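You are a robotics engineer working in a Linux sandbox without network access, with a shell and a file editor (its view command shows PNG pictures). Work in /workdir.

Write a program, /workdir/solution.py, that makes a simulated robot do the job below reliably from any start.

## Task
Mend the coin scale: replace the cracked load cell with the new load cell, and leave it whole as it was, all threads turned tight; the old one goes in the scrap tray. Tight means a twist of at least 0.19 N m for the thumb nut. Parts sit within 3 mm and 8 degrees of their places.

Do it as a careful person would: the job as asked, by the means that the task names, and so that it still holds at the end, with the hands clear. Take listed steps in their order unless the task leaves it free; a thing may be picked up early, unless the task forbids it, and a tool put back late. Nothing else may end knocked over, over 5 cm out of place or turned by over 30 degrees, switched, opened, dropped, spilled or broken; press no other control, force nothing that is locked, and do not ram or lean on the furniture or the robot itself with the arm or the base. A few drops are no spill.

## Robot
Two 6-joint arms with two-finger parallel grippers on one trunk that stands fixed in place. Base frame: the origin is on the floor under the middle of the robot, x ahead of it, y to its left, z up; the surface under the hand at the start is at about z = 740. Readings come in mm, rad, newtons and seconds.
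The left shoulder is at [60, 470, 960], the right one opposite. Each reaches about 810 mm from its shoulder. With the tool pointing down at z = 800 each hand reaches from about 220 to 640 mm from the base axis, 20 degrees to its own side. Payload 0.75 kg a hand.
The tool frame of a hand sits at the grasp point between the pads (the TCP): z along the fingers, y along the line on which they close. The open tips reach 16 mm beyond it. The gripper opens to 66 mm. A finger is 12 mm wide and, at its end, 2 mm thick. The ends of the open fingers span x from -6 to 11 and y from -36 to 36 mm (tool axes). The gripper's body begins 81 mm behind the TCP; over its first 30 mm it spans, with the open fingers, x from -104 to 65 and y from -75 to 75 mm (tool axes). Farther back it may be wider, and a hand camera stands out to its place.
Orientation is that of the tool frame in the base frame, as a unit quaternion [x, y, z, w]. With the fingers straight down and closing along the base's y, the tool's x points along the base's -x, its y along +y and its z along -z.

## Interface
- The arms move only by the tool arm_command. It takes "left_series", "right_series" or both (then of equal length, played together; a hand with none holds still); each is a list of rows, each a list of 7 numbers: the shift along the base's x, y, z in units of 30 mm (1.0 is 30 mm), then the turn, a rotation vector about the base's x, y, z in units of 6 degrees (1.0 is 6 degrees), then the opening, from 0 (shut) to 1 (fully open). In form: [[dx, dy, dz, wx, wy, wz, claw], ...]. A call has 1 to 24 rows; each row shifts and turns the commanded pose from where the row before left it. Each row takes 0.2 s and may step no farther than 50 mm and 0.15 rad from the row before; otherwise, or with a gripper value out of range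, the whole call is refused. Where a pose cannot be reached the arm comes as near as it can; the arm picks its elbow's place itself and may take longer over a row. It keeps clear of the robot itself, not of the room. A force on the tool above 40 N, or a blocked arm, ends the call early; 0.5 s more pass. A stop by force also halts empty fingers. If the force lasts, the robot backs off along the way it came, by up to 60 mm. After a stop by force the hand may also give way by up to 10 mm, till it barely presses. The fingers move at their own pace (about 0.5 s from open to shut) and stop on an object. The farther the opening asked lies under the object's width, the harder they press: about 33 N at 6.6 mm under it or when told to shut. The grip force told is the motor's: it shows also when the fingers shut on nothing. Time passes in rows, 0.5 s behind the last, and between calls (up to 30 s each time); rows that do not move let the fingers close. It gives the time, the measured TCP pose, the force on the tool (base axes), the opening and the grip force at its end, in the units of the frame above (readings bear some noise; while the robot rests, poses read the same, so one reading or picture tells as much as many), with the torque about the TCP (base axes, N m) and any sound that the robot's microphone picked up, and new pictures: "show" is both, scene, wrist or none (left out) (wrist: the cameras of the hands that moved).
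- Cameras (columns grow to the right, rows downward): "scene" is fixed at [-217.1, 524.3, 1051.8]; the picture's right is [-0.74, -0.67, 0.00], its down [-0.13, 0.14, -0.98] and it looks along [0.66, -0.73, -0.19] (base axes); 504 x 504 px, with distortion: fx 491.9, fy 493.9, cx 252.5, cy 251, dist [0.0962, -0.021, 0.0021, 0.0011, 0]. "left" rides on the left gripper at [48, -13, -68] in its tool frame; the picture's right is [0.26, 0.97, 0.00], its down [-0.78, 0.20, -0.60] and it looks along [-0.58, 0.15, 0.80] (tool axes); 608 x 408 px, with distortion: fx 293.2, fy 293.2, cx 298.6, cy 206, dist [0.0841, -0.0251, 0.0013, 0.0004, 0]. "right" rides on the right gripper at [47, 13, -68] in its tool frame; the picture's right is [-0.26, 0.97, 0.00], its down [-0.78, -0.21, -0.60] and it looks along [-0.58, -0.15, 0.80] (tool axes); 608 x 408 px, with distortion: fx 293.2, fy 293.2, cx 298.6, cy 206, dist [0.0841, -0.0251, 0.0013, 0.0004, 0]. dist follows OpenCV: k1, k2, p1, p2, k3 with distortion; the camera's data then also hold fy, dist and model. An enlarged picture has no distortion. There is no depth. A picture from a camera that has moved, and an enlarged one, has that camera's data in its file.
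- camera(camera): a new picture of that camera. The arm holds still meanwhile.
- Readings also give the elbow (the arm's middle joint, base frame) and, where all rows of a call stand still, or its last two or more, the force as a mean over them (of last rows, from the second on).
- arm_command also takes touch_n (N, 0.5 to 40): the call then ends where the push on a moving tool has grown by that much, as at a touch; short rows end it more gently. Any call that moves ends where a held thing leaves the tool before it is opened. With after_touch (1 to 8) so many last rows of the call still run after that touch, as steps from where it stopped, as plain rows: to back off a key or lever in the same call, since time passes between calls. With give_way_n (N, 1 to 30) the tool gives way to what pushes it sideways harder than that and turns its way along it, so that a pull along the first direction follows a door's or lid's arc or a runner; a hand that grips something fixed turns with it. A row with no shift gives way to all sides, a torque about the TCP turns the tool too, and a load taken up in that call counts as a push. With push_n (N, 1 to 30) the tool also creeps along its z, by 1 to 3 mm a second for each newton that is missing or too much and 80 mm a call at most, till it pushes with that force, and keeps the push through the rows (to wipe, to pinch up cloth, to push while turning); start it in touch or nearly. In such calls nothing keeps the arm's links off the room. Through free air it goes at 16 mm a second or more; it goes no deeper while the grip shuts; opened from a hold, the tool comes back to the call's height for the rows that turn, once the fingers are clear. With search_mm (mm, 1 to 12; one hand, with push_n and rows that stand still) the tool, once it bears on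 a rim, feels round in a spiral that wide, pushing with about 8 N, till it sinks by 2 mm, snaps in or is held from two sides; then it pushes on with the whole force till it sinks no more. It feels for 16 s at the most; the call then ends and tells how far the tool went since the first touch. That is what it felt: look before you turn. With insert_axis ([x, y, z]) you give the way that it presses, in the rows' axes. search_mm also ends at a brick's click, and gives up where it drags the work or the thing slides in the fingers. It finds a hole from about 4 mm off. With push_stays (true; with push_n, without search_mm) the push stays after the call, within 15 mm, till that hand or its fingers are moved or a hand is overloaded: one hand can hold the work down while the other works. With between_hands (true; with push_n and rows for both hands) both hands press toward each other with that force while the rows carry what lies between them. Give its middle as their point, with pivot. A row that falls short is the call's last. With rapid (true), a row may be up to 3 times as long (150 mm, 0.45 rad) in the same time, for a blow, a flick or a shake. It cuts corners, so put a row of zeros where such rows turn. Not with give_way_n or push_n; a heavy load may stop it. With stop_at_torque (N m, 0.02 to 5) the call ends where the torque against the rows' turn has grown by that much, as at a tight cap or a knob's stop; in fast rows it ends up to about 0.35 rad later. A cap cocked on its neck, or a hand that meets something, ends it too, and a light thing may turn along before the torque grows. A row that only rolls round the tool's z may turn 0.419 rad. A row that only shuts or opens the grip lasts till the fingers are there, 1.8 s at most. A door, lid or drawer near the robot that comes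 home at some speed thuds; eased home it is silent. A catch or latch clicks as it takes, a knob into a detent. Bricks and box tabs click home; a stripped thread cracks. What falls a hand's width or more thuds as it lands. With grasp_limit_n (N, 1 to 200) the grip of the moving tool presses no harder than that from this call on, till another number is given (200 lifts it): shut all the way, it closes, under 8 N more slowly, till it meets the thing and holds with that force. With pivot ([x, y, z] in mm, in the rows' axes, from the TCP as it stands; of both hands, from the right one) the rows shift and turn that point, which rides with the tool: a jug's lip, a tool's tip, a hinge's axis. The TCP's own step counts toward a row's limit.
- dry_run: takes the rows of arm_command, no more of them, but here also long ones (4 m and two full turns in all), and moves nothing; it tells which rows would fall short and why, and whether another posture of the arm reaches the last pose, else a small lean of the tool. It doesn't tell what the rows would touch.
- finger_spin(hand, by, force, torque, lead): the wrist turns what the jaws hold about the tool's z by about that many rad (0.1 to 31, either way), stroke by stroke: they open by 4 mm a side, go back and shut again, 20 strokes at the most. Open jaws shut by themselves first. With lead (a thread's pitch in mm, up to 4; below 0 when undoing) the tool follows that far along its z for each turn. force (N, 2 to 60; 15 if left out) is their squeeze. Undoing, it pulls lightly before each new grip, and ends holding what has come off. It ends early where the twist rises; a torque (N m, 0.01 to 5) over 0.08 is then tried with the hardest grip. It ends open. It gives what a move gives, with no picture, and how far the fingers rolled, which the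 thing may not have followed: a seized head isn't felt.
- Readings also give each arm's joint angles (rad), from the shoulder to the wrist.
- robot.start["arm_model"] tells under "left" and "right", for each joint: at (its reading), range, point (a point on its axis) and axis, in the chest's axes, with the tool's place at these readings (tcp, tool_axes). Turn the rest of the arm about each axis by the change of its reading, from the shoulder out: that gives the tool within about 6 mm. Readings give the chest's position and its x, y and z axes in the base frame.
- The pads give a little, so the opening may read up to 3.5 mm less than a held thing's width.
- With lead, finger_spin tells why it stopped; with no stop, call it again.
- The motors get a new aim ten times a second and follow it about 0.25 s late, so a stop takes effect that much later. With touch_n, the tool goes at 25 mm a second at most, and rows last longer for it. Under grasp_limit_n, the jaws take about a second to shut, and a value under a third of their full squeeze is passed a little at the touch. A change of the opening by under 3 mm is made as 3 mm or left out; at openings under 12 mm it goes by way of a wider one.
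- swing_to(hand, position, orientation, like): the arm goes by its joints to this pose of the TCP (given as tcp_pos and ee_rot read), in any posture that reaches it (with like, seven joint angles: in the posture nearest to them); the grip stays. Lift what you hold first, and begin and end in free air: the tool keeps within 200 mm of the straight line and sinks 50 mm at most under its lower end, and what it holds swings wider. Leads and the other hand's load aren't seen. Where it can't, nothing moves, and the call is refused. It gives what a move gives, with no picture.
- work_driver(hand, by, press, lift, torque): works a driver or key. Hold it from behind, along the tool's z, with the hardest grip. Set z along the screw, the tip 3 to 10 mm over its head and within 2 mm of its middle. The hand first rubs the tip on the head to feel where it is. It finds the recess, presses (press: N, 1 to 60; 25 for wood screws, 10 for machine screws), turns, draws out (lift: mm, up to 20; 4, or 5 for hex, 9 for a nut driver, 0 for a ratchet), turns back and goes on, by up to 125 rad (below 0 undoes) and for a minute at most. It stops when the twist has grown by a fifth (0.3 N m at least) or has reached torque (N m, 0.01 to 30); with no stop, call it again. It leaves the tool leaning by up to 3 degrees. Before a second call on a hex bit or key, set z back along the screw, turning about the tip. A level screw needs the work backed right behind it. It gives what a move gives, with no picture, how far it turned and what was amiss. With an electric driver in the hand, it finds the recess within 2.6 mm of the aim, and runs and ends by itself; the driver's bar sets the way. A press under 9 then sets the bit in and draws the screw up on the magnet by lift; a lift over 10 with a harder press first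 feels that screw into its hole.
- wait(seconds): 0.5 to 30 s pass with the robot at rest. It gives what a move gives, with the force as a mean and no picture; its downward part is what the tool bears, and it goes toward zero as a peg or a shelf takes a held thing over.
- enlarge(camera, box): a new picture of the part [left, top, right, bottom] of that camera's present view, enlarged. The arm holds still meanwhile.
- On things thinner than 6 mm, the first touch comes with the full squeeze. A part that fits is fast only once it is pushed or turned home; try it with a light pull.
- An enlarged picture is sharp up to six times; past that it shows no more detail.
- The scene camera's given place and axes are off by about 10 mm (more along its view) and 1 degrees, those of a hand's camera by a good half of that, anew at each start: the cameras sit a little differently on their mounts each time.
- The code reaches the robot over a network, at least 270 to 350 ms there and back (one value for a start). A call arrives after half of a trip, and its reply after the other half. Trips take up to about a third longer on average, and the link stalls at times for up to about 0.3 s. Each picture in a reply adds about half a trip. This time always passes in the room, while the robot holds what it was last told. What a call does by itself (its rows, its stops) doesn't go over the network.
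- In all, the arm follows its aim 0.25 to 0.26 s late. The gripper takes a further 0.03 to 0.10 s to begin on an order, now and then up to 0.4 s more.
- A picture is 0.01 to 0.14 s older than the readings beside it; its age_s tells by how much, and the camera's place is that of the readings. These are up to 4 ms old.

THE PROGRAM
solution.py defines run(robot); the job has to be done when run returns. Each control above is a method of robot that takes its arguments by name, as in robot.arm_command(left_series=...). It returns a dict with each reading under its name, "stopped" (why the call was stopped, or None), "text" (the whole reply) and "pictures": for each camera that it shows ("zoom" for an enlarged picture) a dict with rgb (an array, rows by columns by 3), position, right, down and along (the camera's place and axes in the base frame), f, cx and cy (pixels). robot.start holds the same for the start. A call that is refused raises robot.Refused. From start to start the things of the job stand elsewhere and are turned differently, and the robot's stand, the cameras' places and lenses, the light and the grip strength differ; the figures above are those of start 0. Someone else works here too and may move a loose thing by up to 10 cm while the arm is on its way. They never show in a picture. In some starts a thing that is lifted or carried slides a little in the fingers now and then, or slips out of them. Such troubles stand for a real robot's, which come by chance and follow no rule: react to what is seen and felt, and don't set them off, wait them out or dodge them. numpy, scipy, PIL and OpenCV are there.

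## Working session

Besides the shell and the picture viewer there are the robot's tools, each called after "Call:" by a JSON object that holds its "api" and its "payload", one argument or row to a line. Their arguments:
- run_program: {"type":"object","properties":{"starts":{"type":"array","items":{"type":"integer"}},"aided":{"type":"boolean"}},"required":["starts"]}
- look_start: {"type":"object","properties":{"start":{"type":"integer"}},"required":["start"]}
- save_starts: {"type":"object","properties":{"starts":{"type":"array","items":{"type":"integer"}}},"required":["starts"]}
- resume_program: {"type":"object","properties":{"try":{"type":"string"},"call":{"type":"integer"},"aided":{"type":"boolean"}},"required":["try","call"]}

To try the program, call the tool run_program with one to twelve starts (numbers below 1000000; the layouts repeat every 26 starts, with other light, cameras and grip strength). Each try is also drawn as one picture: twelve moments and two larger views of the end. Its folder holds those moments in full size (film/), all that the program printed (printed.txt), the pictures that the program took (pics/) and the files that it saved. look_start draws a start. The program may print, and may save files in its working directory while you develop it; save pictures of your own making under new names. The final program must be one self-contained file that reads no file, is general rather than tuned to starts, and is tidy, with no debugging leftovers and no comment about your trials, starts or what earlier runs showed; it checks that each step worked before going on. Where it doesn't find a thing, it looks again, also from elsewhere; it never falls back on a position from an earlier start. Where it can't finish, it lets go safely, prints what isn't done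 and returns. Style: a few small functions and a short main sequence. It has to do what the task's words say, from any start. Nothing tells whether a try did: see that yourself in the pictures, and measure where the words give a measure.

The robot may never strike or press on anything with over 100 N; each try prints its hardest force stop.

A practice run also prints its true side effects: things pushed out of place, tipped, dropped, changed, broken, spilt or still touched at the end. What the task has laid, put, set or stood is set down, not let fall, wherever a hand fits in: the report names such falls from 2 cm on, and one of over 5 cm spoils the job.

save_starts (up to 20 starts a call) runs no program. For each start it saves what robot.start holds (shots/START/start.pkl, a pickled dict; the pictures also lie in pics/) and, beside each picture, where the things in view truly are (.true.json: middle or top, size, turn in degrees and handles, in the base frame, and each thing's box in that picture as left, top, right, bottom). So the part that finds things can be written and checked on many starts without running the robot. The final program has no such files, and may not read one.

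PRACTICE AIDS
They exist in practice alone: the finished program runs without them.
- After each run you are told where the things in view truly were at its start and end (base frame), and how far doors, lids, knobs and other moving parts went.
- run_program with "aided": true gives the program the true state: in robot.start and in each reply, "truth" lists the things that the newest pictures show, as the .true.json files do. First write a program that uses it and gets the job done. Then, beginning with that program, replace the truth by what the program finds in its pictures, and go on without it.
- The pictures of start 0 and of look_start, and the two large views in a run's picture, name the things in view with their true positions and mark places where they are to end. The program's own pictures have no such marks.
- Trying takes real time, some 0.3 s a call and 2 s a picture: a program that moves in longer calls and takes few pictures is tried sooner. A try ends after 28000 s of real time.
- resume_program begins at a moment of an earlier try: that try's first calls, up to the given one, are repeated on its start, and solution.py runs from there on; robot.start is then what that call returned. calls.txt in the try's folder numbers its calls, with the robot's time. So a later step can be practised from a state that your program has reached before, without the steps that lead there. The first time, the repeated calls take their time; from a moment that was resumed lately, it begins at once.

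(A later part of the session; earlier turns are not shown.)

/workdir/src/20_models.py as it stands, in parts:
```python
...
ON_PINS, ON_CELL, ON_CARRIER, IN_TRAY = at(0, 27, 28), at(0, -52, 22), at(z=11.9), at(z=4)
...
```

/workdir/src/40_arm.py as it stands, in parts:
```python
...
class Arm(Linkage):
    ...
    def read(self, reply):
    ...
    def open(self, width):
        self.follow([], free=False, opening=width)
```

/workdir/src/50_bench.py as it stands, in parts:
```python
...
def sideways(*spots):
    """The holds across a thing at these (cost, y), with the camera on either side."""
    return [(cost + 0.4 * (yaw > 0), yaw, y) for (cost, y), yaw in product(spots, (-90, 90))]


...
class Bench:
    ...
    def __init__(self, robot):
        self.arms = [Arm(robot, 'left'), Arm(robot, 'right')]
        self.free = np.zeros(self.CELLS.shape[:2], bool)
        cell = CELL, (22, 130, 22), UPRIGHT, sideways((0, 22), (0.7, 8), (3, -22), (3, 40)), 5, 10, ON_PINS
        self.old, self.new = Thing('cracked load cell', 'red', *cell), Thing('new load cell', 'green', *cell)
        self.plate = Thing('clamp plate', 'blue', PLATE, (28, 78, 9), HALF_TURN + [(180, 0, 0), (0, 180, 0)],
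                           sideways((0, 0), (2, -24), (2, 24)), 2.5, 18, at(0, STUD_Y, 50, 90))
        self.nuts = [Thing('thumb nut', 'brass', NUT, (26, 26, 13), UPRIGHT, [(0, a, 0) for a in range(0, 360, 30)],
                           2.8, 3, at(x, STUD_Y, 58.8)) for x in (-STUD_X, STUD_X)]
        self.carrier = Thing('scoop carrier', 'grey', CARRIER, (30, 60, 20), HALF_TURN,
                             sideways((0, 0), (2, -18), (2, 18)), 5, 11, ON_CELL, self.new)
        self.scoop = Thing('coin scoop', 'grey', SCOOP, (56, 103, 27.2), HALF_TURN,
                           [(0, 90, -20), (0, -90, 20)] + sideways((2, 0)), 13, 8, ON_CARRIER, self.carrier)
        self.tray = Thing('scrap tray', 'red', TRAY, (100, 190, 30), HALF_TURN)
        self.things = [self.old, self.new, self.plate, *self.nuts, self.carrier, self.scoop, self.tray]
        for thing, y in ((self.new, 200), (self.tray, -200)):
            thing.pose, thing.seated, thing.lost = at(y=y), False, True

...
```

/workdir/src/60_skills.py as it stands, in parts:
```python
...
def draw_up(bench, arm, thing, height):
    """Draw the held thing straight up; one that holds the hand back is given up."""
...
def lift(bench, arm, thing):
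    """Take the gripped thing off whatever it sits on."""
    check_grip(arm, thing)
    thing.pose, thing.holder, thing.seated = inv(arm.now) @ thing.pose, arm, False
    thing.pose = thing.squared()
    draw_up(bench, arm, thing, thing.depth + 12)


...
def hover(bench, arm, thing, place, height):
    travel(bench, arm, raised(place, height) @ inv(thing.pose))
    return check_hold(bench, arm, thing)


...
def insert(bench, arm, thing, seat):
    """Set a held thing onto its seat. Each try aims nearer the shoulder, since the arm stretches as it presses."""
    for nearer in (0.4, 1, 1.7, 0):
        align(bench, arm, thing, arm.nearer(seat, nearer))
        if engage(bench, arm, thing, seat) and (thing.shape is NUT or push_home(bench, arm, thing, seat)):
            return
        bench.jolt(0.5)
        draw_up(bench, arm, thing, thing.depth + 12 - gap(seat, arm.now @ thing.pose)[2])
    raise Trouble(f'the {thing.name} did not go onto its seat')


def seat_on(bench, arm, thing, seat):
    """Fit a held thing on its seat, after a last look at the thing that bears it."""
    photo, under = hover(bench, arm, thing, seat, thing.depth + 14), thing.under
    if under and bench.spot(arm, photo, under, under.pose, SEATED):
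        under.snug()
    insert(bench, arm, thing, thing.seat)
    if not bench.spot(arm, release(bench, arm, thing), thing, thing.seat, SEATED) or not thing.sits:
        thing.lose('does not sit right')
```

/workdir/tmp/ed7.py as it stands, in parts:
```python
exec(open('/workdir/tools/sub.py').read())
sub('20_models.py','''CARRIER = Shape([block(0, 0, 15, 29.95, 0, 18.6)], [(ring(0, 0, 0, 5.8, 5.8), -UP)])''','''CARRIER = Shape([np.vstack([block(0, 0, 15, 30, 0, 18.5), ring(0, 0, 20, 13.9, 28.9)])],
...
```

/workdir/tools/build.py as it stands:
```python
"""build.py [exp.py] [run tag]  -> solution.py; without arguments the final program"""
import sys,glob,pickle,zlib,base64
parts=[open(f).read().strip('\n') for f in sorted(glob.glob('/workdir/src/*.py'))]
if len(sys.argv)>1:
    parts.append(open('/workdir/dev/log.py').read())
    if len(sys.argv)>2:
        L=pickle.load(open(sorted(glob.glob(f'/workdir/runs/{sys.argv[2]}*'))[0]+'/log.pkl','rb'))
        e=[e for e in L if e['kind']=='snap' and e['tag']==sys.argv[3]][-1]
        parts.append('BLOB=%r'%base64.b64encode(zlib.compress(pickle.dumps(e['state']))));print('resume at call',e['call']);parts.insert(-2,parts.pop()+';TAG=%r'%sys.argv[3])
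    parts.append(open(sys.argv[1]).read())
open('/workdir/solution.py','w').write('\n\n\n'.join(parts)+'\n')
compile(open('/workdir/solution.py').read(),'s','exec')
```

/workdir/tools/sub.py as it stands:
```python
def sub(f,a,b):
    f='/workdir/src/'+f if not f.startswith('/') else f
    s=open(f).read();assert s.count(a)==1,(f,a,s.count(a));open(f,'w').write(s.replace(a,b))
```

```bash
cd /workdir && cat src/40_arm.py src/70_nuts.py
```

```text
# ---------------------------------------------------------------- an arm

# The joints are base, shoulder, elbow, forearm, wrist and tool; they turn about the z or y of the link before.
JOINTS, AXES, KINK = [0, 1, 3, 4, 5, 6], (2, 1, 1, 2, 1, 2), np.array([0, 1, -1, 0, 0, 0]) * np.arctan(0.2)
# By how much the soft joints yield to weight and to friction (rad; DROOP and DRAG for each mm of lever).
DROOP, DRAG = np.array([0, 5.3, 2.4, 0, 0, 0]) / 1e5, np.array([0, 2.5, 0.9, 0, 0, 0]) / 1e5
PLAY = np.array([5.2, 0, 3.4, 1.2, 0.3, 4.5]) / 1000
# How unsure the commanded pose (mm, degrees), the joints' further sag (rad) and their friction are at first,
# how much the joints scatter at the end of a move, and how far a stop upsets their aims (rad).
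SLACK = np.r_[2, 2, 4, 0.4, 0.4, 0.6, np.array([1.5, 3, 3, 1.5, 1.5, 1.5]) / 1000, np.full(6, 0.35)]
SCATTER, UPSET = np.array([[0.8, 1, 1, 2, 2.5, 3], [3, 7, 7, 3, 5, 15]]) / 1000
# How far the true pose may be from that by the motors: for good, and till the arm has moved on.
LASTING = np.r_[0.03, 0.015, 0.015, 0.05, 0.05, 0.05, 30, 30, 10, 0.4, 0.4, 5, 1.2, 1.2, 1.2, 0.4, 0.4, 0.4]
PASSING = np.r_[1, 1, 1, 0.25, 0.25, 0.25]
# A fine move aims the fingertips and their yaw, with the shoulder and the wrist's joints alone.
FINE = np.array([[1, 0, 0, 0, -0.35, 0], [0, 1, 0, 0.35, 0, 0], [0, 0, 1, 0, 0, 0], [0, 0, 0, 0, 0, 1]])
NIMBLE = [1, 3, 4, 5]


class Trouble(Exception):
    """A step did not work."""


def skew(v):
    return np.array([[0, -v[2], v[1]], [v[2], 0, -v[0]], [-v[1], v[0], 0]])


def kalman(doubt, H, noise, miss):
    """The correction that a measurement asks for, the doubt that remains, and how surprising it was."""
    spread = inv(H @ doubt @ H.T + noise)
    gain = doubt @ H.T @ spread
    doubt = doubt - gain @ H @ doubt
    return gain @ miss, (doubt + doubt.T) / 2, miss @ spread @ miss


class Linkage:
    """An arm's geometry by its motors, in the base's axes."""

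    def __init__(self, start, name):
        model, self.side = start['arm_model'][name], 1 if name == 'left' else -1
        self.shoulder = pose(start['chest position']) @ pose(model['point'][1])
        self.upper, self.fore, self.hand = norm(np.diff([*np.array(model['point'])[[1, 3, 5]], model['tcp']], axis=0), axis=1)
        self.limits = np.array(model['range'])[JOINTS] + KINK[:, None]

    def angles(self, reading):
        return np.array(reading)[JOINTS] * np.where(np.array(AXES) == 2, -self.side, 1) + KINK

    def forward(self, q):
        """The tool's pose, and how it changes with each joint."""
        T, frames = self.shoulder, []
        for axis, angle, length in zip(AXES, np.degrees(q), (0, self.upper, self.fore, 0, 0, self.hand)):
            frames.append((T[:3, axis], T[:3, 3]))
            T = T @ pose(turn=SAME[axis, :3] * angle) @ pose((0, 0, length))
        axes, pivots = np.moveaxis(frames, 1, 0)
        return T, np.vstack([np.cross(axes, T[:3, 3] - pivots).T, np.degrees(axes).T])

    def inverse(self, T):
        """The joint angles for a pose of the tool, or for the nearest that does not stretch the arm straight."""
        x, y, z = carry(T, (0, 0, -self.hand)) - self.shoulder[:3, 3]
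        a, b = self.upper, self.fore
        bend = np.arccos(np.clip((x * x + y * y + z * z - a * a - b * b) / (2 * a * b), -0.85, 0.95))
        yaw, pitch = np.arctan2(y, x), np.arctan2(np.hypot(x, y), z) - np.arctan2(b * np.sin(bend), a + b * np.cos(bend))
        M = (at(yaw=np.degrees(yaw)) @ pose(turn=(0, np.degrees(pitch + bend), 0))).T @ T
        return np.array([yaw, pitch, bend, np.arctan2(M[1, 2], M[0, 2]), np.arccos(M[2, 2]), np.arctan2(M[2, 1], -M[2, 0])])


class Arm(Linkage):
    """An arm that learns its errors from pictures; its poses are the tool's, in the scale's axes.

    The errors are the joints' offsets, those of the base and the tool, and a rest that fades with travel.
    From where its joints come to rest it also learns what it has to ask of them."""

    def __init__(self, robot, name):
        super().__init__(robot.start, name)
        self.robot, self.name, self.opening, self.mount = robot, name, 66, None
        self.base, self.errors, self.doubt = np.eye(4), np.zeros(24), np.diag(np.r_[LASTING, PASSING] ** 2)
        self.sag, self.rub, self.lag, self.slack = np.zeros(6), np.ones(6), np.zeros(6), np.diag(SLACK ** 2)
        self.q = self.angles(robot.start[name + '_joint angles'])
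        self.read(robot.start)
        self.aim = self.aim_for(self.q)

    def placed(self, q, errors=None):
        offsets, base, tool, rest = (self.errors if errors is None else errors).reshape(4, 6)
        return nudged(pose(base[:3], base[3:]) @ self.base @ self.forward(q + offsets)[0] @ pose(tool[:3], tool[3:]), rest)

    def solve(self, goal):
        offsets, base, tool, rest = self.errors.reshape(4, 6)
        goal = inv(pose(base[:3], base[3:]) @ self.base) @ nudged(goal, -rest) @ inv(pose(tool[:3], tool[3:]))
        return (self.inverse(goal) - offsets + np.pi) % (2 * np.pi) - np.pi

    def solve_fine(self, goal):
        q, turned = np.r_[self.q[:3], self.solve(goal)[3:]], np.kron(np.eye(2), self.base[:3, :3])
        for _ in range(3):
            q[NIMBLE] += np.linalg.solve((FINE @ turned @ self.forward(q)[1])[:, NIMBLE], FINE @ gap(self.placed(q), goal))
        return q

    def strain(self, goal):
        """How near to the end of its reach the arm is at this pose: 0 is easy, inf is beyond it."""
        q = self.solve(goal)
        if q[2] < 0.42 or q[2] > 2.5 or q[4] < 0.55 or np.minimum(q - self.limits[:, 0], self.limits[:, 1] - q).min() < 0.12:
            return np.inf
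        return max(0, 0.8 - q[2]) ** 2 * 20

    @property
    def now(self):
        return self.placed(self.q)

    @property
    def view(self):
        """Takes the scale's axes to the camera's."""
        return self.mount @ inv(self.now)

    def read(self, reply):
        told = pose(reply[self.name + '_tcp_pos'], Rotation.from_quat(reply[self.name + '_ee_rot']).as_rotvec(True))
        q = self.angles(reply[self.name + '_joint angles'])
        T, J = self.forward(q)
        q = q + kalman(np.eye(6) * 0.0006 ** 2, J, np.diag(np.repeat([0.15, 0.055], 3) ** 2), gap(T, told))[0]
        fade = np.r_[np.ones(18), np.full(6, np.exp(-0.02 - norm(q - self.q) / 0.4))]
        self.errors = self.errors * fade
        self.doubt = self.doubt * np.outer(fade, fade) + np.diag(
            np.r_[LASTING * 0.003, PASSING] ** 2 * (1 - fade[-1] ** 2))
        self.slack += np.diag(np.r_[SLACK[:6] ** 2 / 300, SLACK[6:12] ** 2 * norm((q - self.q)[:3]) / 20, np.zeros(6)])
        self.q, self.reply, self.width = q, reply, reply[self.name + '_gripper_width']
        self.push = reply[self.name + '_contact_force'][2]

    def sensitivity(self):
        steps = np.diag(np.r_[LASTING, PASSING] / 100)
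        return np.column_stack([gap(self.now, self.placed(self.q, self.errors + s)) / s.sum() for s in steps])

    def learn(self, seen, noise):
        """Take in a sighting of the tool's pose, with its covariance; one that is far off is refused."""
        step, doubt, surprise = kalman(self.doubt, self.sensitivity(), noise, gap(self.now, seen))
        if surprise > 50:
            self.doubt[18:, 18:] += np.diag(4 * PASSING ** 2)
            return False
        self.errors, self.doubt = self.errors + step, doubt
        return True

    def photo(self):
        return Photo(self.robot.camera(camera=self.name)['pictures'][self.name])

    def close_up(self, photo, point):
        """An enlarged picture round a point that is given in the tool's axes."""
        half = photo.size / 8
        middle = photo.project(carry(self.mount, [point]))[0].clip(half, photo.size - half)
        box = np.r_[middle - half, middle + half].astype(int).tolist()
        return Photo(self.robot.enlarge(camera=self.name, box=box)['pictures']['zoom'])

    def friction(self, q):
        return self.lag * (PLAY + DRAG * np.abs(self.forward(q)[1][2]))

    def aim_for(self, q):
        """The pose to ask for so that the soft joints come to rest at q."""
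        return self.forward(q + DROOP * self.forward(q)[1][2] + self.sag + self.rub * self.friction(q))[0]

    def swayed(self):
        """How the joints give way to a change of the commanded pose: a shift, and a turn about the tool's axes."""
        T, J = self.forward(self.q)
        return inv(J) @ np.block([[np.eye(3), np.zeros((3, 3))], [np.zeros((3, 3)), T[:3, :3]]])

    def adapt(self, goal):
        """Learn from how the joints that have moved missed the angles they were sent to."""
        sway = self.swayed()
        noise = np.diag(np.where(np.abs(self.lag) > 0.5, SCATTER, 0.05) ** 2) + 0.5 * sway[:, :3] @ sway[:, :3].T
        step, self.slack, _ = kalman(self.slack, np.c_[sway, -np.eye(6), -np.diag(self.friction(goal))], noise, self.q - goal)
        self.aim = pose(step[:3]) @ self.aim @ pose(turn=step[3:6])
        self.sag, self.rub = self.sag + step[6:12], (self.rub + step[12:]).clip(0.3, 2.5)

    def halt(self):
        """A stop sets the commanded pose anew, to about where it bears the arm's weight."""
        upset = inv(self.swayed()) * UPSET
        self.aim, self.lag = self.forward(self.q + 0.85 * DROOP * self.forward(self.q)[1][2])[0], np.zeros(6)
        self.slack[:6, :6] += upset @ upset.T

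    def rows_to(self, q):
        aim = self.aim_for(q)
        step, self.aim = gap(self.aim, aim), aim
        count = int(max(norm(step[:3]) / 48, norm(step[3:]) / 25)) + 1
        return [[*(step[:3] / 30 / count), *(step[3:] / 6 / count), self.opening / 66]] * count

    def follow(self, path, free=True, opening=None, **options):
        """Open or shut the fingers, then run through these joint angles; gives the reason for a stop.

        Each joint is led by its friction; one that is to stand still is eased to where friction holds it best."""
        path, rows = np.unwrap([self.q, *path], axis=0).clip(*(self.limits + [0.04, -0.04]).T), []
        self.lag = self.lag * ((np.ptp(path, axis=0) > 0.001) & (opening is None))
        if opening is not None:
            rows += self.rows_to(self.q)
            self.opening = min(opening, 66)
            rows += self.rows_to(self.q)
        for step, q in zip(np.diff(path, axis=0), path[1:]):
            self.lag = np.clip(self.lag + step / 0.002, -1, 1)
            rows += self.rows_to(q)
        for part in np.array_split(np.array(rows), (len(rows) + 23) // 24):
            rapid = {'rapid': True} if norm(part[:, 3:6], axis=1).max() > 1.4 else {}
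            self.read(self.robot.arm_command(**{self.name + '_series': part.tolist()}, **rapid, **options))
            if self.reply['stopped']:
                self.halt()
                return self.reply['stopped']
        if free and self.push < 5:
            self.adapt(path[-1])
        return None

    def line(self, start, goal, pace=30):
        """Poses along a straight line, with a soft start and end; the hand turns as the joints would have it."""
        first, last = self.solve(start), self.solve(goal)
        turns = np.abs(last - first) @ [1, 0, 0, 1, 1, 0.4]
        count, poses = int(1.4 * max(norm(gap(start, goal)[:3]) / pace, turns / 0.12)) + 1, []
        for t in (1 - np.cos(np.arange(1, count + 1) / count * np.pi)) / 2:
            poses.append(self.placed(first + t * (last - first)))
            poses[-1][:3, 3] = start[:3, 3] + t * (goal[:3, 3] - start[:3, 3])
        return poses

    def move(self, *goals, pace=30, **options):
        way = [T for a, b in zip((self.now,) + goals, goals) for T in self.line(a, b, pace)]
        return self.follow([self.solve(T) for T in way], **options)

    def press(self, goals):
        """Make a fine step to each of these poses, which the held thing may be kept from."""
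        return self.follow([self.solve_fine(goal) for goal in goals], free=False)

    def nearer(self, T, by):
        """The pose T, shifted level toward the shoulder."""
        inward = (self.base @ self.shoulder)[:2, 3] - T[:2, 3]
        return at(*(by * inward / norm(inward))) @ T

    def run_up(self, goal):
        """A pose a little above the goal and nearer the shoulder: on the way from there all joints move."""
        return raised(self.nearer(goal, 2.5), 7)

    def trim(self, goal, within, height):
        """Creep up on a pose in free air, sideways and in height; tells whether it was there already."""
        for count, within in enumerate([within] * 4 + [3]):
            miss = FINE @ gap(self.now, goal)
            if abs(miss[2]) < height and norm(miss * [1, 1, 0, 0.8]) < within:
                return count == 0
            if abs(miss[2]) < height and norm(gap(self.now, goal)[3:5]) < 1.5 and count < 4:
                self.follow([self.solve_fine(raised(goal, -miss[2]))])
            else:
                self.move(self.run_up(goal), goal, pace=6)
        if norm(gap(self.now, goal)[:3]) > 5:
            raise Trouble(f'the {self.name} hand cannot get to its place')
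        return False

    def open(self, width):
        self.follow([], free=False, opening=width)
# ---------------------------------------------------------------- turning the nuts

SNUG, TIGHT = 0.15, 0.27


class Spinner:
    """Turns a nut on its stud, stroke by stroke, with the arm and the lean that allow the longest strokes."""

    def __init__(self, bench, nut):
        self.bench, self.nut, self.yaw, best = bench, nut, None, -np.inf
        for lean, arm in product((0, 8, 14, 20, 26), bench.arms):
            grip = grip_on(nut, 0, 0, lean)
            if best < 330 - 3 * lean:
                fine = ''.join('01'[int(grip_cost(bench, arm, nut, grip, nut.seat @ at(yaw=yaw)) < 2.5)]
                               for yaw in range(0, 360, 10)) * 2
                run = max(fine.split('0'), key=len)
                span = min(10 * len(run) - 10, 320)
                if span >= 40 and span - 3 * lean > best:
                    best, self.arm, self.grip, self.span, self.lean = span - 3 * lean, arm, grip, span, lean
                    self.middle = 10 * fine.index(run) + 5 * len(run) - 5
        if best == -np.inf:
            raise Trouble('neither hand can turn the thumb nut')

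    @property
    def height(self):
        return self.nut.pose[2, 3] - self.nut.seat[2, 3]

    def hand(self, yaw):
        return self.nut.seat @ at(0, 0, self.height, yaw) @ self.grip

    def swing(self, angle, step, down=0, **options):
        """Turn the hand about the stud, in steps of that many degrees; gives the reason for a stop."""
        arm, path = self.arm, [self.arm.q]
        off = np.clip(gap(self.hand(self.yaw), arm.now)[2], -1.5, 2)
        for t in np.linspace(0, 1, int(abs(angle) / step) + 2)[1:]:
            goal = raised(self.hand(self.yaw + t * angle), off - down * min(1, 4 * t))
            path.append(arm.solve(goal) if self.lean else arm.solve_fine(goal))
        stop = arm.follow(path[1:], free=bool(options.get('opening')), **options)
        done = norm(np.array(path) - arm.q, axis=1).argmin() / (len(path) - 1)
        self.yaw += done * angle
        self.yaw += yaw_of(arm.now @ inv(self.hand(self.yaw)))
        self.bench.jolt(0.4)
        return stop

    def spot(self, photo):
        """See how high the nut stands over its seat; tells whether it is on its stud."""
        if not self.bench.spot(self.arm, photo, self.nut, self.nut.pose, ON_STUD):
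            return False
        self.nut.pose = raised(self.nut.seat, self.height)
        return True

    def measure(self, photo):
        if not self.spot(photo):
            self.nut.lose('is not on its stud')

    def regrip(self, start):
        """Bring the open fingers round the nut, at the yaw where a stroke starts."""
        if self.yaw is None:
            self.nut.pose, self.nut.seated = raised(self.nut.seat, self.height), False
            reach_for(self.bench, self.arm, self.nut, at(yaw=start) @ self.grip, self.measure)
        else:
            self.swing(start - self.yaw, 12 if self.lean else 24, opening=self.nut.width + 12)
            self.measure(self.bench.look(self.arm))
            self.arm.trim(self.hand(start), 1.6, 2)
        self.yaw = start

    def stroke(self, angle, step, down, torque):
        """Grip the nut and turn it clockwise; tells whether it has stood up to that torque."""
        self.arm.open(0)
        check_grip(self.arm, self.nut)
        stop = self.swing(-angle, step, down, stop_at_torque=torque)
        return 'torque' in (stop or '') or (not stop and -self.arm.reply[self.arm.name + '_moment'][2] > max(torque, TIGHT))

    def leave(self):
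        self.arm.move(above(self.nut, self.arm.now, 10), pace=12, opening=self.nut.width + 12)
        self.measure(self.bench.look(self.arm))
        self.yaw = None

    def undo(self):
        """Turn the nut off its thread and lift it off the stud."""
        turns = self.height / PITCH
        for _ in range(4 + 3600 // self.span):
            self.regrip(self.middle - self.span / 2)
            if turns < THREAD - 0.5:
                turns = np.clip(turns, self.height / PITCH - 0.7, self.height / PITCH + 0.7)
            end = self.yaw + min(self.span, 360 * (THREAD + 0.6 - turns))
            turns += (end - self.yaw) / 360
            if self.height < 0.8:
                self.swing(30, 5, opening=0)
            self.swing(end - self.yaw, 9 if self.lean else 24, 1.5 * (turns > THREAD - 0.5),
                       opening=0 if self.arm.opening else None)
            check_grip(self.arm, self.nut)
            if turns > THREAD - 0.4 and (not self.spot(self.bench.look(self.arm)) or turns > THREAD + 0.5
                                         or self.height > THREAD + 1.3):
                self.nut.pose = self.nut.pose @ at(yaw=self.yaw)
                return lift(self.bench, self.arm, self.nut)
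        raise Trouble('the thumb nut did not come undone')

    def put_on(self):
        """Fetch the nut, set it on its stud and start it on the thread with the same grip."""
        bench, arm, nut = self.bench, self.arm, self.nut
        start = self.middle + self.span / 2
        places = [(abs(turn) / 200, at(*nut.pose[:3, 3], start - turn)) for turn in range(-40, 320, 20)]
        place = best_place(bench, arm, nut, self.grip, places)[1]
        if place is None or tilt_of(nut.pose) > 10:
            place = best_place(bench, arm, nut, self.grip, parking(bench, nut, [self.middle]))[1]
            bring(bench, nut, [(0, place)] if place is not None else [])
            return self.put_on()
        nut.pose = place
        take(bench, arm, nut, self.grip)
        seat = nut.seat @ at(0, 0, THREAD, start)
        hover(bench, arm, nut, seat, nut.depth + 14)
        insert(bench, arm, nut, seat)
        usual, self.grip = self.grip, inv(nut.pose)
        nut.pose, nut.holder, self.yaw = raised(nut.seat, THREAD), None, start
        self.swing(-self.span, 8, 3)
        self.grip = usual

    def run_down(self):
        """Turn the nut down till it is just short of the plate, which one nut alone would tip."""
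        for _ in range(4 + 3600 // self.span):
            self.regrip(self.middle + self.span / 2)
            left = 360 * (self.height - 0.4) / PITCH
            if left < 70 or self.stroke(min(left, self.span), 9 if self.lean or left < 540 else 24,
                                        2.5 if self.height > THREAD - 1 else 1, TIGHT) and left < 540:
                return self.leave()
        raise Trouble('the thumb nut did not run down its thread')

    def tighten(self, torque):
        """Turn the nut till it stops the hand with that torque; gives how far it went."""
        angle = min(self.span, 110)
        for turned in range(0, 900, angle):
            self.regrip(self.middle + angle / 2)
            if self.stroke(angle, 5, 0.5, torque):
                turned += self.middle + angle / 2 - self.yaw
                self.leave()
                return turned
        raise Trouble('the thumb nut did not get tight')
```

```bash
cd /workdir && cat src/20_models.py && cat exp/e12.py && cat tools/fakes.sh && cat tmp/o1.py
```

```text
# ---------------------------------------------------------------- the things, in their own axes
# The scale's axes start on the board under the middle of its base; y runs toward the clamp.

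UP, DOWN = np.array([0, 0, 1.0]), pose(turn=(0, 180, 0))
STUD_X, STUD_Y, STUD_TOP = 28, 72, 68
ON_PINS, ON_CELL, ON_CARRIER, IN_TRAY = at(0, 27, 28), at(0, -52, 22), at(z=11.9), at(z=4)
THREAD, PITCH = 6, 1

BASE = Shape([slab(0, 0, 68, 108.1, 3.3, 15.9, 3.8), slab(0, 71.9, 37.9, 21.9, 14, 28, 1.2),
              slab(-53.2, -33, 12.9, 64.9, 13, 24.6, 1.9), post(0, -25, 5.9, 15.9, 26.4)]
             + [block(s * 72.2, 0, 3.8, 64.5, 0, 4.4) for s in (-1, 1)]
             + [block(0, s * 112.4, 40.7, 3.6, 0, 4.4) for s in (-1, 1)]
             + [post(s * STUD_X, STUD_Y, 2.9, 28, STUD_TOP) for s in (-1, 1)]
             + [pin(0, STUD_Y + s * 12, 3, 28, 38) for s in (-1, 1)],
             [(ring(-53.2, -0.9, 24.9, 7.6, 24.9, 1.5), UP), (ring(0, STUD_Y, 28, 5.9, 5.9), UP)], above=5)
CELL = Shape([block(0, 0, 10.9, 64.85, 0, 22), block(0, -52, 5, 5, 22, 32.5)],
             [(circle(0, y, 22, 3.6), UP) for y in (33, 57)]
             + [(ring(0, 0, 22, 8, 15), UP), (ring(0, -30, 22, 9, 13), UP)])
LABELS = np.array([(x, y, 22) for x, y in product((-6, 0, 6), range(-41, -17, 3))]
                  + [(x, y, z) for x, y, z in product((-10.9, 10.9), range(-48, -26, 3), (5, 11, 17))])
PLATE = Shape([block(0, 0, 13.85, 38.85, 0.25, 8.7)],
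              [(circle(0, y, z, 4), n) for y in (-STUD_X, STUD_X) for z, n in ((8.7, UP), (0.25, -UP))])
NUT = Shape([np.vstack([post(0, 0, 13, 4.95, 11.8), post(0, 0, 12.16, 4, 13)]), post(0, 0, 6.8, 0, 4)],
            [(circle(0, 0, 13, 3.45), UP), (circle(0, 0, 0, 4.4), -UP)])
CARRIER = Shape([np.vstack([block(0, 0, 15, 30, 0, 18.5), ring(0, 0, 20, 13.9, 28.9)])],
                [(ring(0, 0, 20, 14.8, 7.7), UP), (ring(0, 0, 0, 5.8, 5.8), -UP)])
SCOOP = Shape([np.vstack([block(0, 0, 28, 51.4, 12.9, 27.2, 10.3), ring(0, 0, 8.9, 26.1, 49.5, 8.4)]),
               block(0, 0, 16.5, 32.4, 0, 8.9)])
TRAY = Shape([block(0, 0, 50, 95, 0, 4)] + [block(s * 48.5, 0, 1.5, 88, 4, 30) for s in (-1, 1)]
             + [block(0, s * 93.5, 43, 1.5, 4, 30) for s in (-1, 1)], spacing=4, above=29)

FINGER = np.array([(-1.9, 0.25, 16.9), (8, 0.25, 16.9), (-1.9, 1.8, 16.9), (8, 1.8, 16.9),
                   (-20.6, 5.25, -36.3), (18.7, 5.25, -36.3), (-20.6, 24.6, -36.3), (18.7, 24.6, -36.3),
                   (-26, 7, -56), (26, 7, -51), (-26, 32, -56), (26, 32, -51)])
PALM = Shape([block(0, 0, 32, 75, -111, -78), block(-65, 0, 40, 35, -140, -81), block(50, 0, 16, 30, -90, -56)],
             spacing=8)
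BEHIND = Shape([[(x, y, z) for x, z in ((110, -20), (310, 340), (500, 340), (500, -20)) for y in (-600, 600)]],
               spacing=200)


def over_ground(points):
    """How high the points are above the board or, beside it, the table."""
    return points[:, 2] + 9 * (np.abs(points[:, :2] - (-45, 0)) > (145, 370)).any(1)


@lru_cache(maxsize=None)
def fingers(width, corners=len(FINGER)):
    """Both fingers in the tool's axes; the first eight corners are the wedges that the camera sees."""
    return Shape([(FINGER[:corners] + [0, width / 2, 0]) * [1, side, 1] for side in (1, -1)], above=-31)
MAXT,MAXS=5,1600
NT=[0]
class Cut(Exception): pass
_tr0=Trouble.__init__
def _tr1(s,*a):
    _tr0(s,*a);NT[0]+=1
    if NT[0]>=MAXT: raise Cut('too many troubles')
Trouble.__init__=_tr1
_fo=Arm.follow
def _fo1(arm,*a,**k):
    if CALL[1]>MAXS: raise Cut('time')
    return _fo(arm,*a,**k)
Arm.follow=_fo1
run=harness(run)
#!/bin/bash
cd /workdir; export OMP_NUM_THREADS=1 OPENBLAS_NUM_THREADS=1
printf '%s\n' "$@" | timeout 570 xargs -P2 -n1 python3 tools/fake.py 2>&1 | sed 's/array//g;s/np.float64//g;s/  */ /g' | grep -v '^$'
import re,glob,numpy as np
np.set_printoptions(suppress=True,precision=2,linewidth=200)
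for name in ('new load cell','clamp plate','scoop carrier','coin scoop'):
    rows=[]
    for f in sorted(glob.glob('/workdir/runs/02[0-5]_*/log.txt')):
        arm=None
        for l in open(f):
            m=re.search(r'ROUTE %s (\w+) .* x \[(.*?)\]'%name,l)
            if m: arm=m[1];gx=np.array(m[2].split(),float)
            m=re.search(r'OVER %s depth (\d+) \[(.*)\]'%name,l)
            if m and arm: rows.append([arm=='left',gx[1]>0,*map(float,m[2].split())]);depth=int(m[1])
    r=np.array(rows);print('==',name,depth)
    for a in (0,1):
      for g in (0,1):
        s=r[(r[:,0]==a)&(r[:,1]==g)&(r[:,4]<1.5)]
        if len(s): print(' ','left' if a else 'right','cam+' if g else 'cam-',len(s),'seated mean',s[:,2:].mean(0),'min',s[:,2:4].min(0),'max',s[:,2:4].max(0))
    # readings followed by no progress
    b=[(r[i,4],r[i,2],r[i,3]) for i in range(len(r)-1) if 1.5<r[i,4]<depth+1.5 and 1.5<r[i+1,4]<depth+1.5 and r[i,4]-r[i+1,4]<2.5]
    ok=[(r[i,4],r[i,2],r[i,3]) for i in range(len(r)-1) if 1.5<r[i,4]<depth+1.5 and r[i+1,4]<1.5]
    print('  blocked',np.array(sorted(b)).T if b else '');print('  went on',np.array(sorted(ok)).T)
```

```bash
cd /workdir && cp -r src old/src_i && python3 - <<'E'
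exec(open('tools/sub.py').read())
sub('src/50_bench.py',"(3, 40)), 5, 10, ON_PINS","(3, 40)), 5, 6.5, ON_PINS")
sub('src/50_bench.py',"(2, 18)), 5, 11, ON_CELL","(2, 18)), 5, 8.7, ON_CELL")
sub('src/50_bench.py',"sideways((2, 0)), 13, 8, ON_CARRIER","sideways((2, 0)), 13, 7, ON_CARRIER")
sub('src/60_skills.py',"for nearer in (0.4, 1, 1.7, 0):","for nearer in (0.6, 1.2, 1.8, 0):")
sub('src/60_skills.py',"draw_up(bench, arm, thing, thing.depth + 12)\n","draw_up(bench, arm, thing, thing.depth + 14)\n")
sub('src/60_skills.py',"hover(bench, arm, thing, seat, thing.depth + 14), thing.under","hover(bench, arm, thing, seat, thing.depth + 16), thing.under")
E
python3 tools/build.py exp/e11.py && tools/fakes.sh 0 2 6 13 | cut -c1-260 | tail -40
```

```text
Trouble: the scoop carrier does not sit right.
0 OK 993s calls 475 cpu 8 max 0 [(-0.08), (-0.08)]
2 OK 1194s calls 574 cpu 13 max 5 [(-0.08), (-0.08)]
13 OK 768s calls 394 cpu 7 max 1 [(-0.09), (-0.08)]
FALL clamp plate 46.10904521484045
Trouble: the clamp plate does not sit right.
Trouble: the clamp plate lies where neither hand can move it.
Trouble: the clamp plate lies where neither hand can move it.
Trouble: the clamp plate lies where neither hand can move it.
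Trouble: the clamp plate lies where neither hand can move it.
Trouble: the clamp plate lies where neither hand can move it.
Stopped: a step keeps failing. Not done: fit the plate, screw on one nut, screw on the other nut, tighten the nuts, fit the carrier, fit the scoop
6 [('cell', ([-117., -250., 4.]), 0), ('cell', ([-2., 27., 28.]), 0), ('plate', ([-4., 76., 0.]), 91), ('nut', ([ -3., 145., 0.]), 150), ('nut', ([ 44., 144., 0.]), -170), ('carrier', ([-107., -96., 0.]), 0), ('scoop', ([ -2., -175., 0.]), 0), ('tray', ([-115.Traceback (most recent call last):
  File "<stdin>", line 2, in <module>
  File "<string>", line 3, in sub
FileNotFoundError: [Errno 2] No such file or directory: '/workdir/src/src/50_bench.py'
```

```bash
cd /workdir && python3 - <<'E'
exec(open('tools/sub.py').read())
sub('50_bench.py',"(3, 40)), 5, 10, ON_PINS","(3, 40)), 5, 6.5, ON_PINS")
sub('50_bench.py',"(2, 18)), 5, 11, ON_CELL","(2, 18)), 5, 8.7, ON_CELL")
sub('50_bench.py',"sideways((2, 0)), 13, 8, ON_CARRIER","sideways((2, 0)), 13, 7, ON_CARRIER")
sub('60_skills.py',"for nearer in (0.4, 1, 1.7, 0):","for nearer in (0.6, 1.2, 1.8, 0):")
sub('60_skills.py',"draw_up(bench, arm, thing, thing.depth + 12)\n","draw_up(bench, arm, thing, thing.depth + 14)\n")
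sub('60_skills.py',"hover(bench, arm, thing, seat, thing.depth + 14), thing.under","hover(bench, arm, thing, seat, thing.depth + 16), thing.under")
E
grep -n "depth" dev/log.py tools/fake.py | head; python3 tools/build.py exp/e11.py && tools/fakes.sh 0 2 6 13 | cut -c1-200 | tail -20
```

```text
dev/log.py:93:def _ho(r,bench,arm,thing,seat): say('OVER',thing.name,'depth',thing.depth,gap(seat,arm.now@thing.pose))
Trouble: the scoop carrier does not sit right.
0 OK 993s calls 475 cpu 8 max 0 [(-0.08), (-0.08)]
2 OK 1192s calls 574 cpu 13 max 4 [(-0.08), (-0.08)]
13 OK 768s calls 394 cpu 7 max 1 [(-0.09), (-0.08)]
Trouble: the clamp plate does not sit right.
6 [('cell', ([-117., -250., 4.]), 0), ('cell', ([-2., 27., 28.]), 0), ('plate', ([-0., 72., 50.]), 90), ('nut', ([-28., 72., 59.]), 130), ('nut', ([28., 72., 59.]), 154), ('carrier', ([ -1., -25., 50.
```

```bash
cd /workdir && sed -i '1s/.*/MAXT,MAXS=6,1700/' exp/e12.py && python3 tools/build.py exp/e12.py
```

```text
(no output)
```

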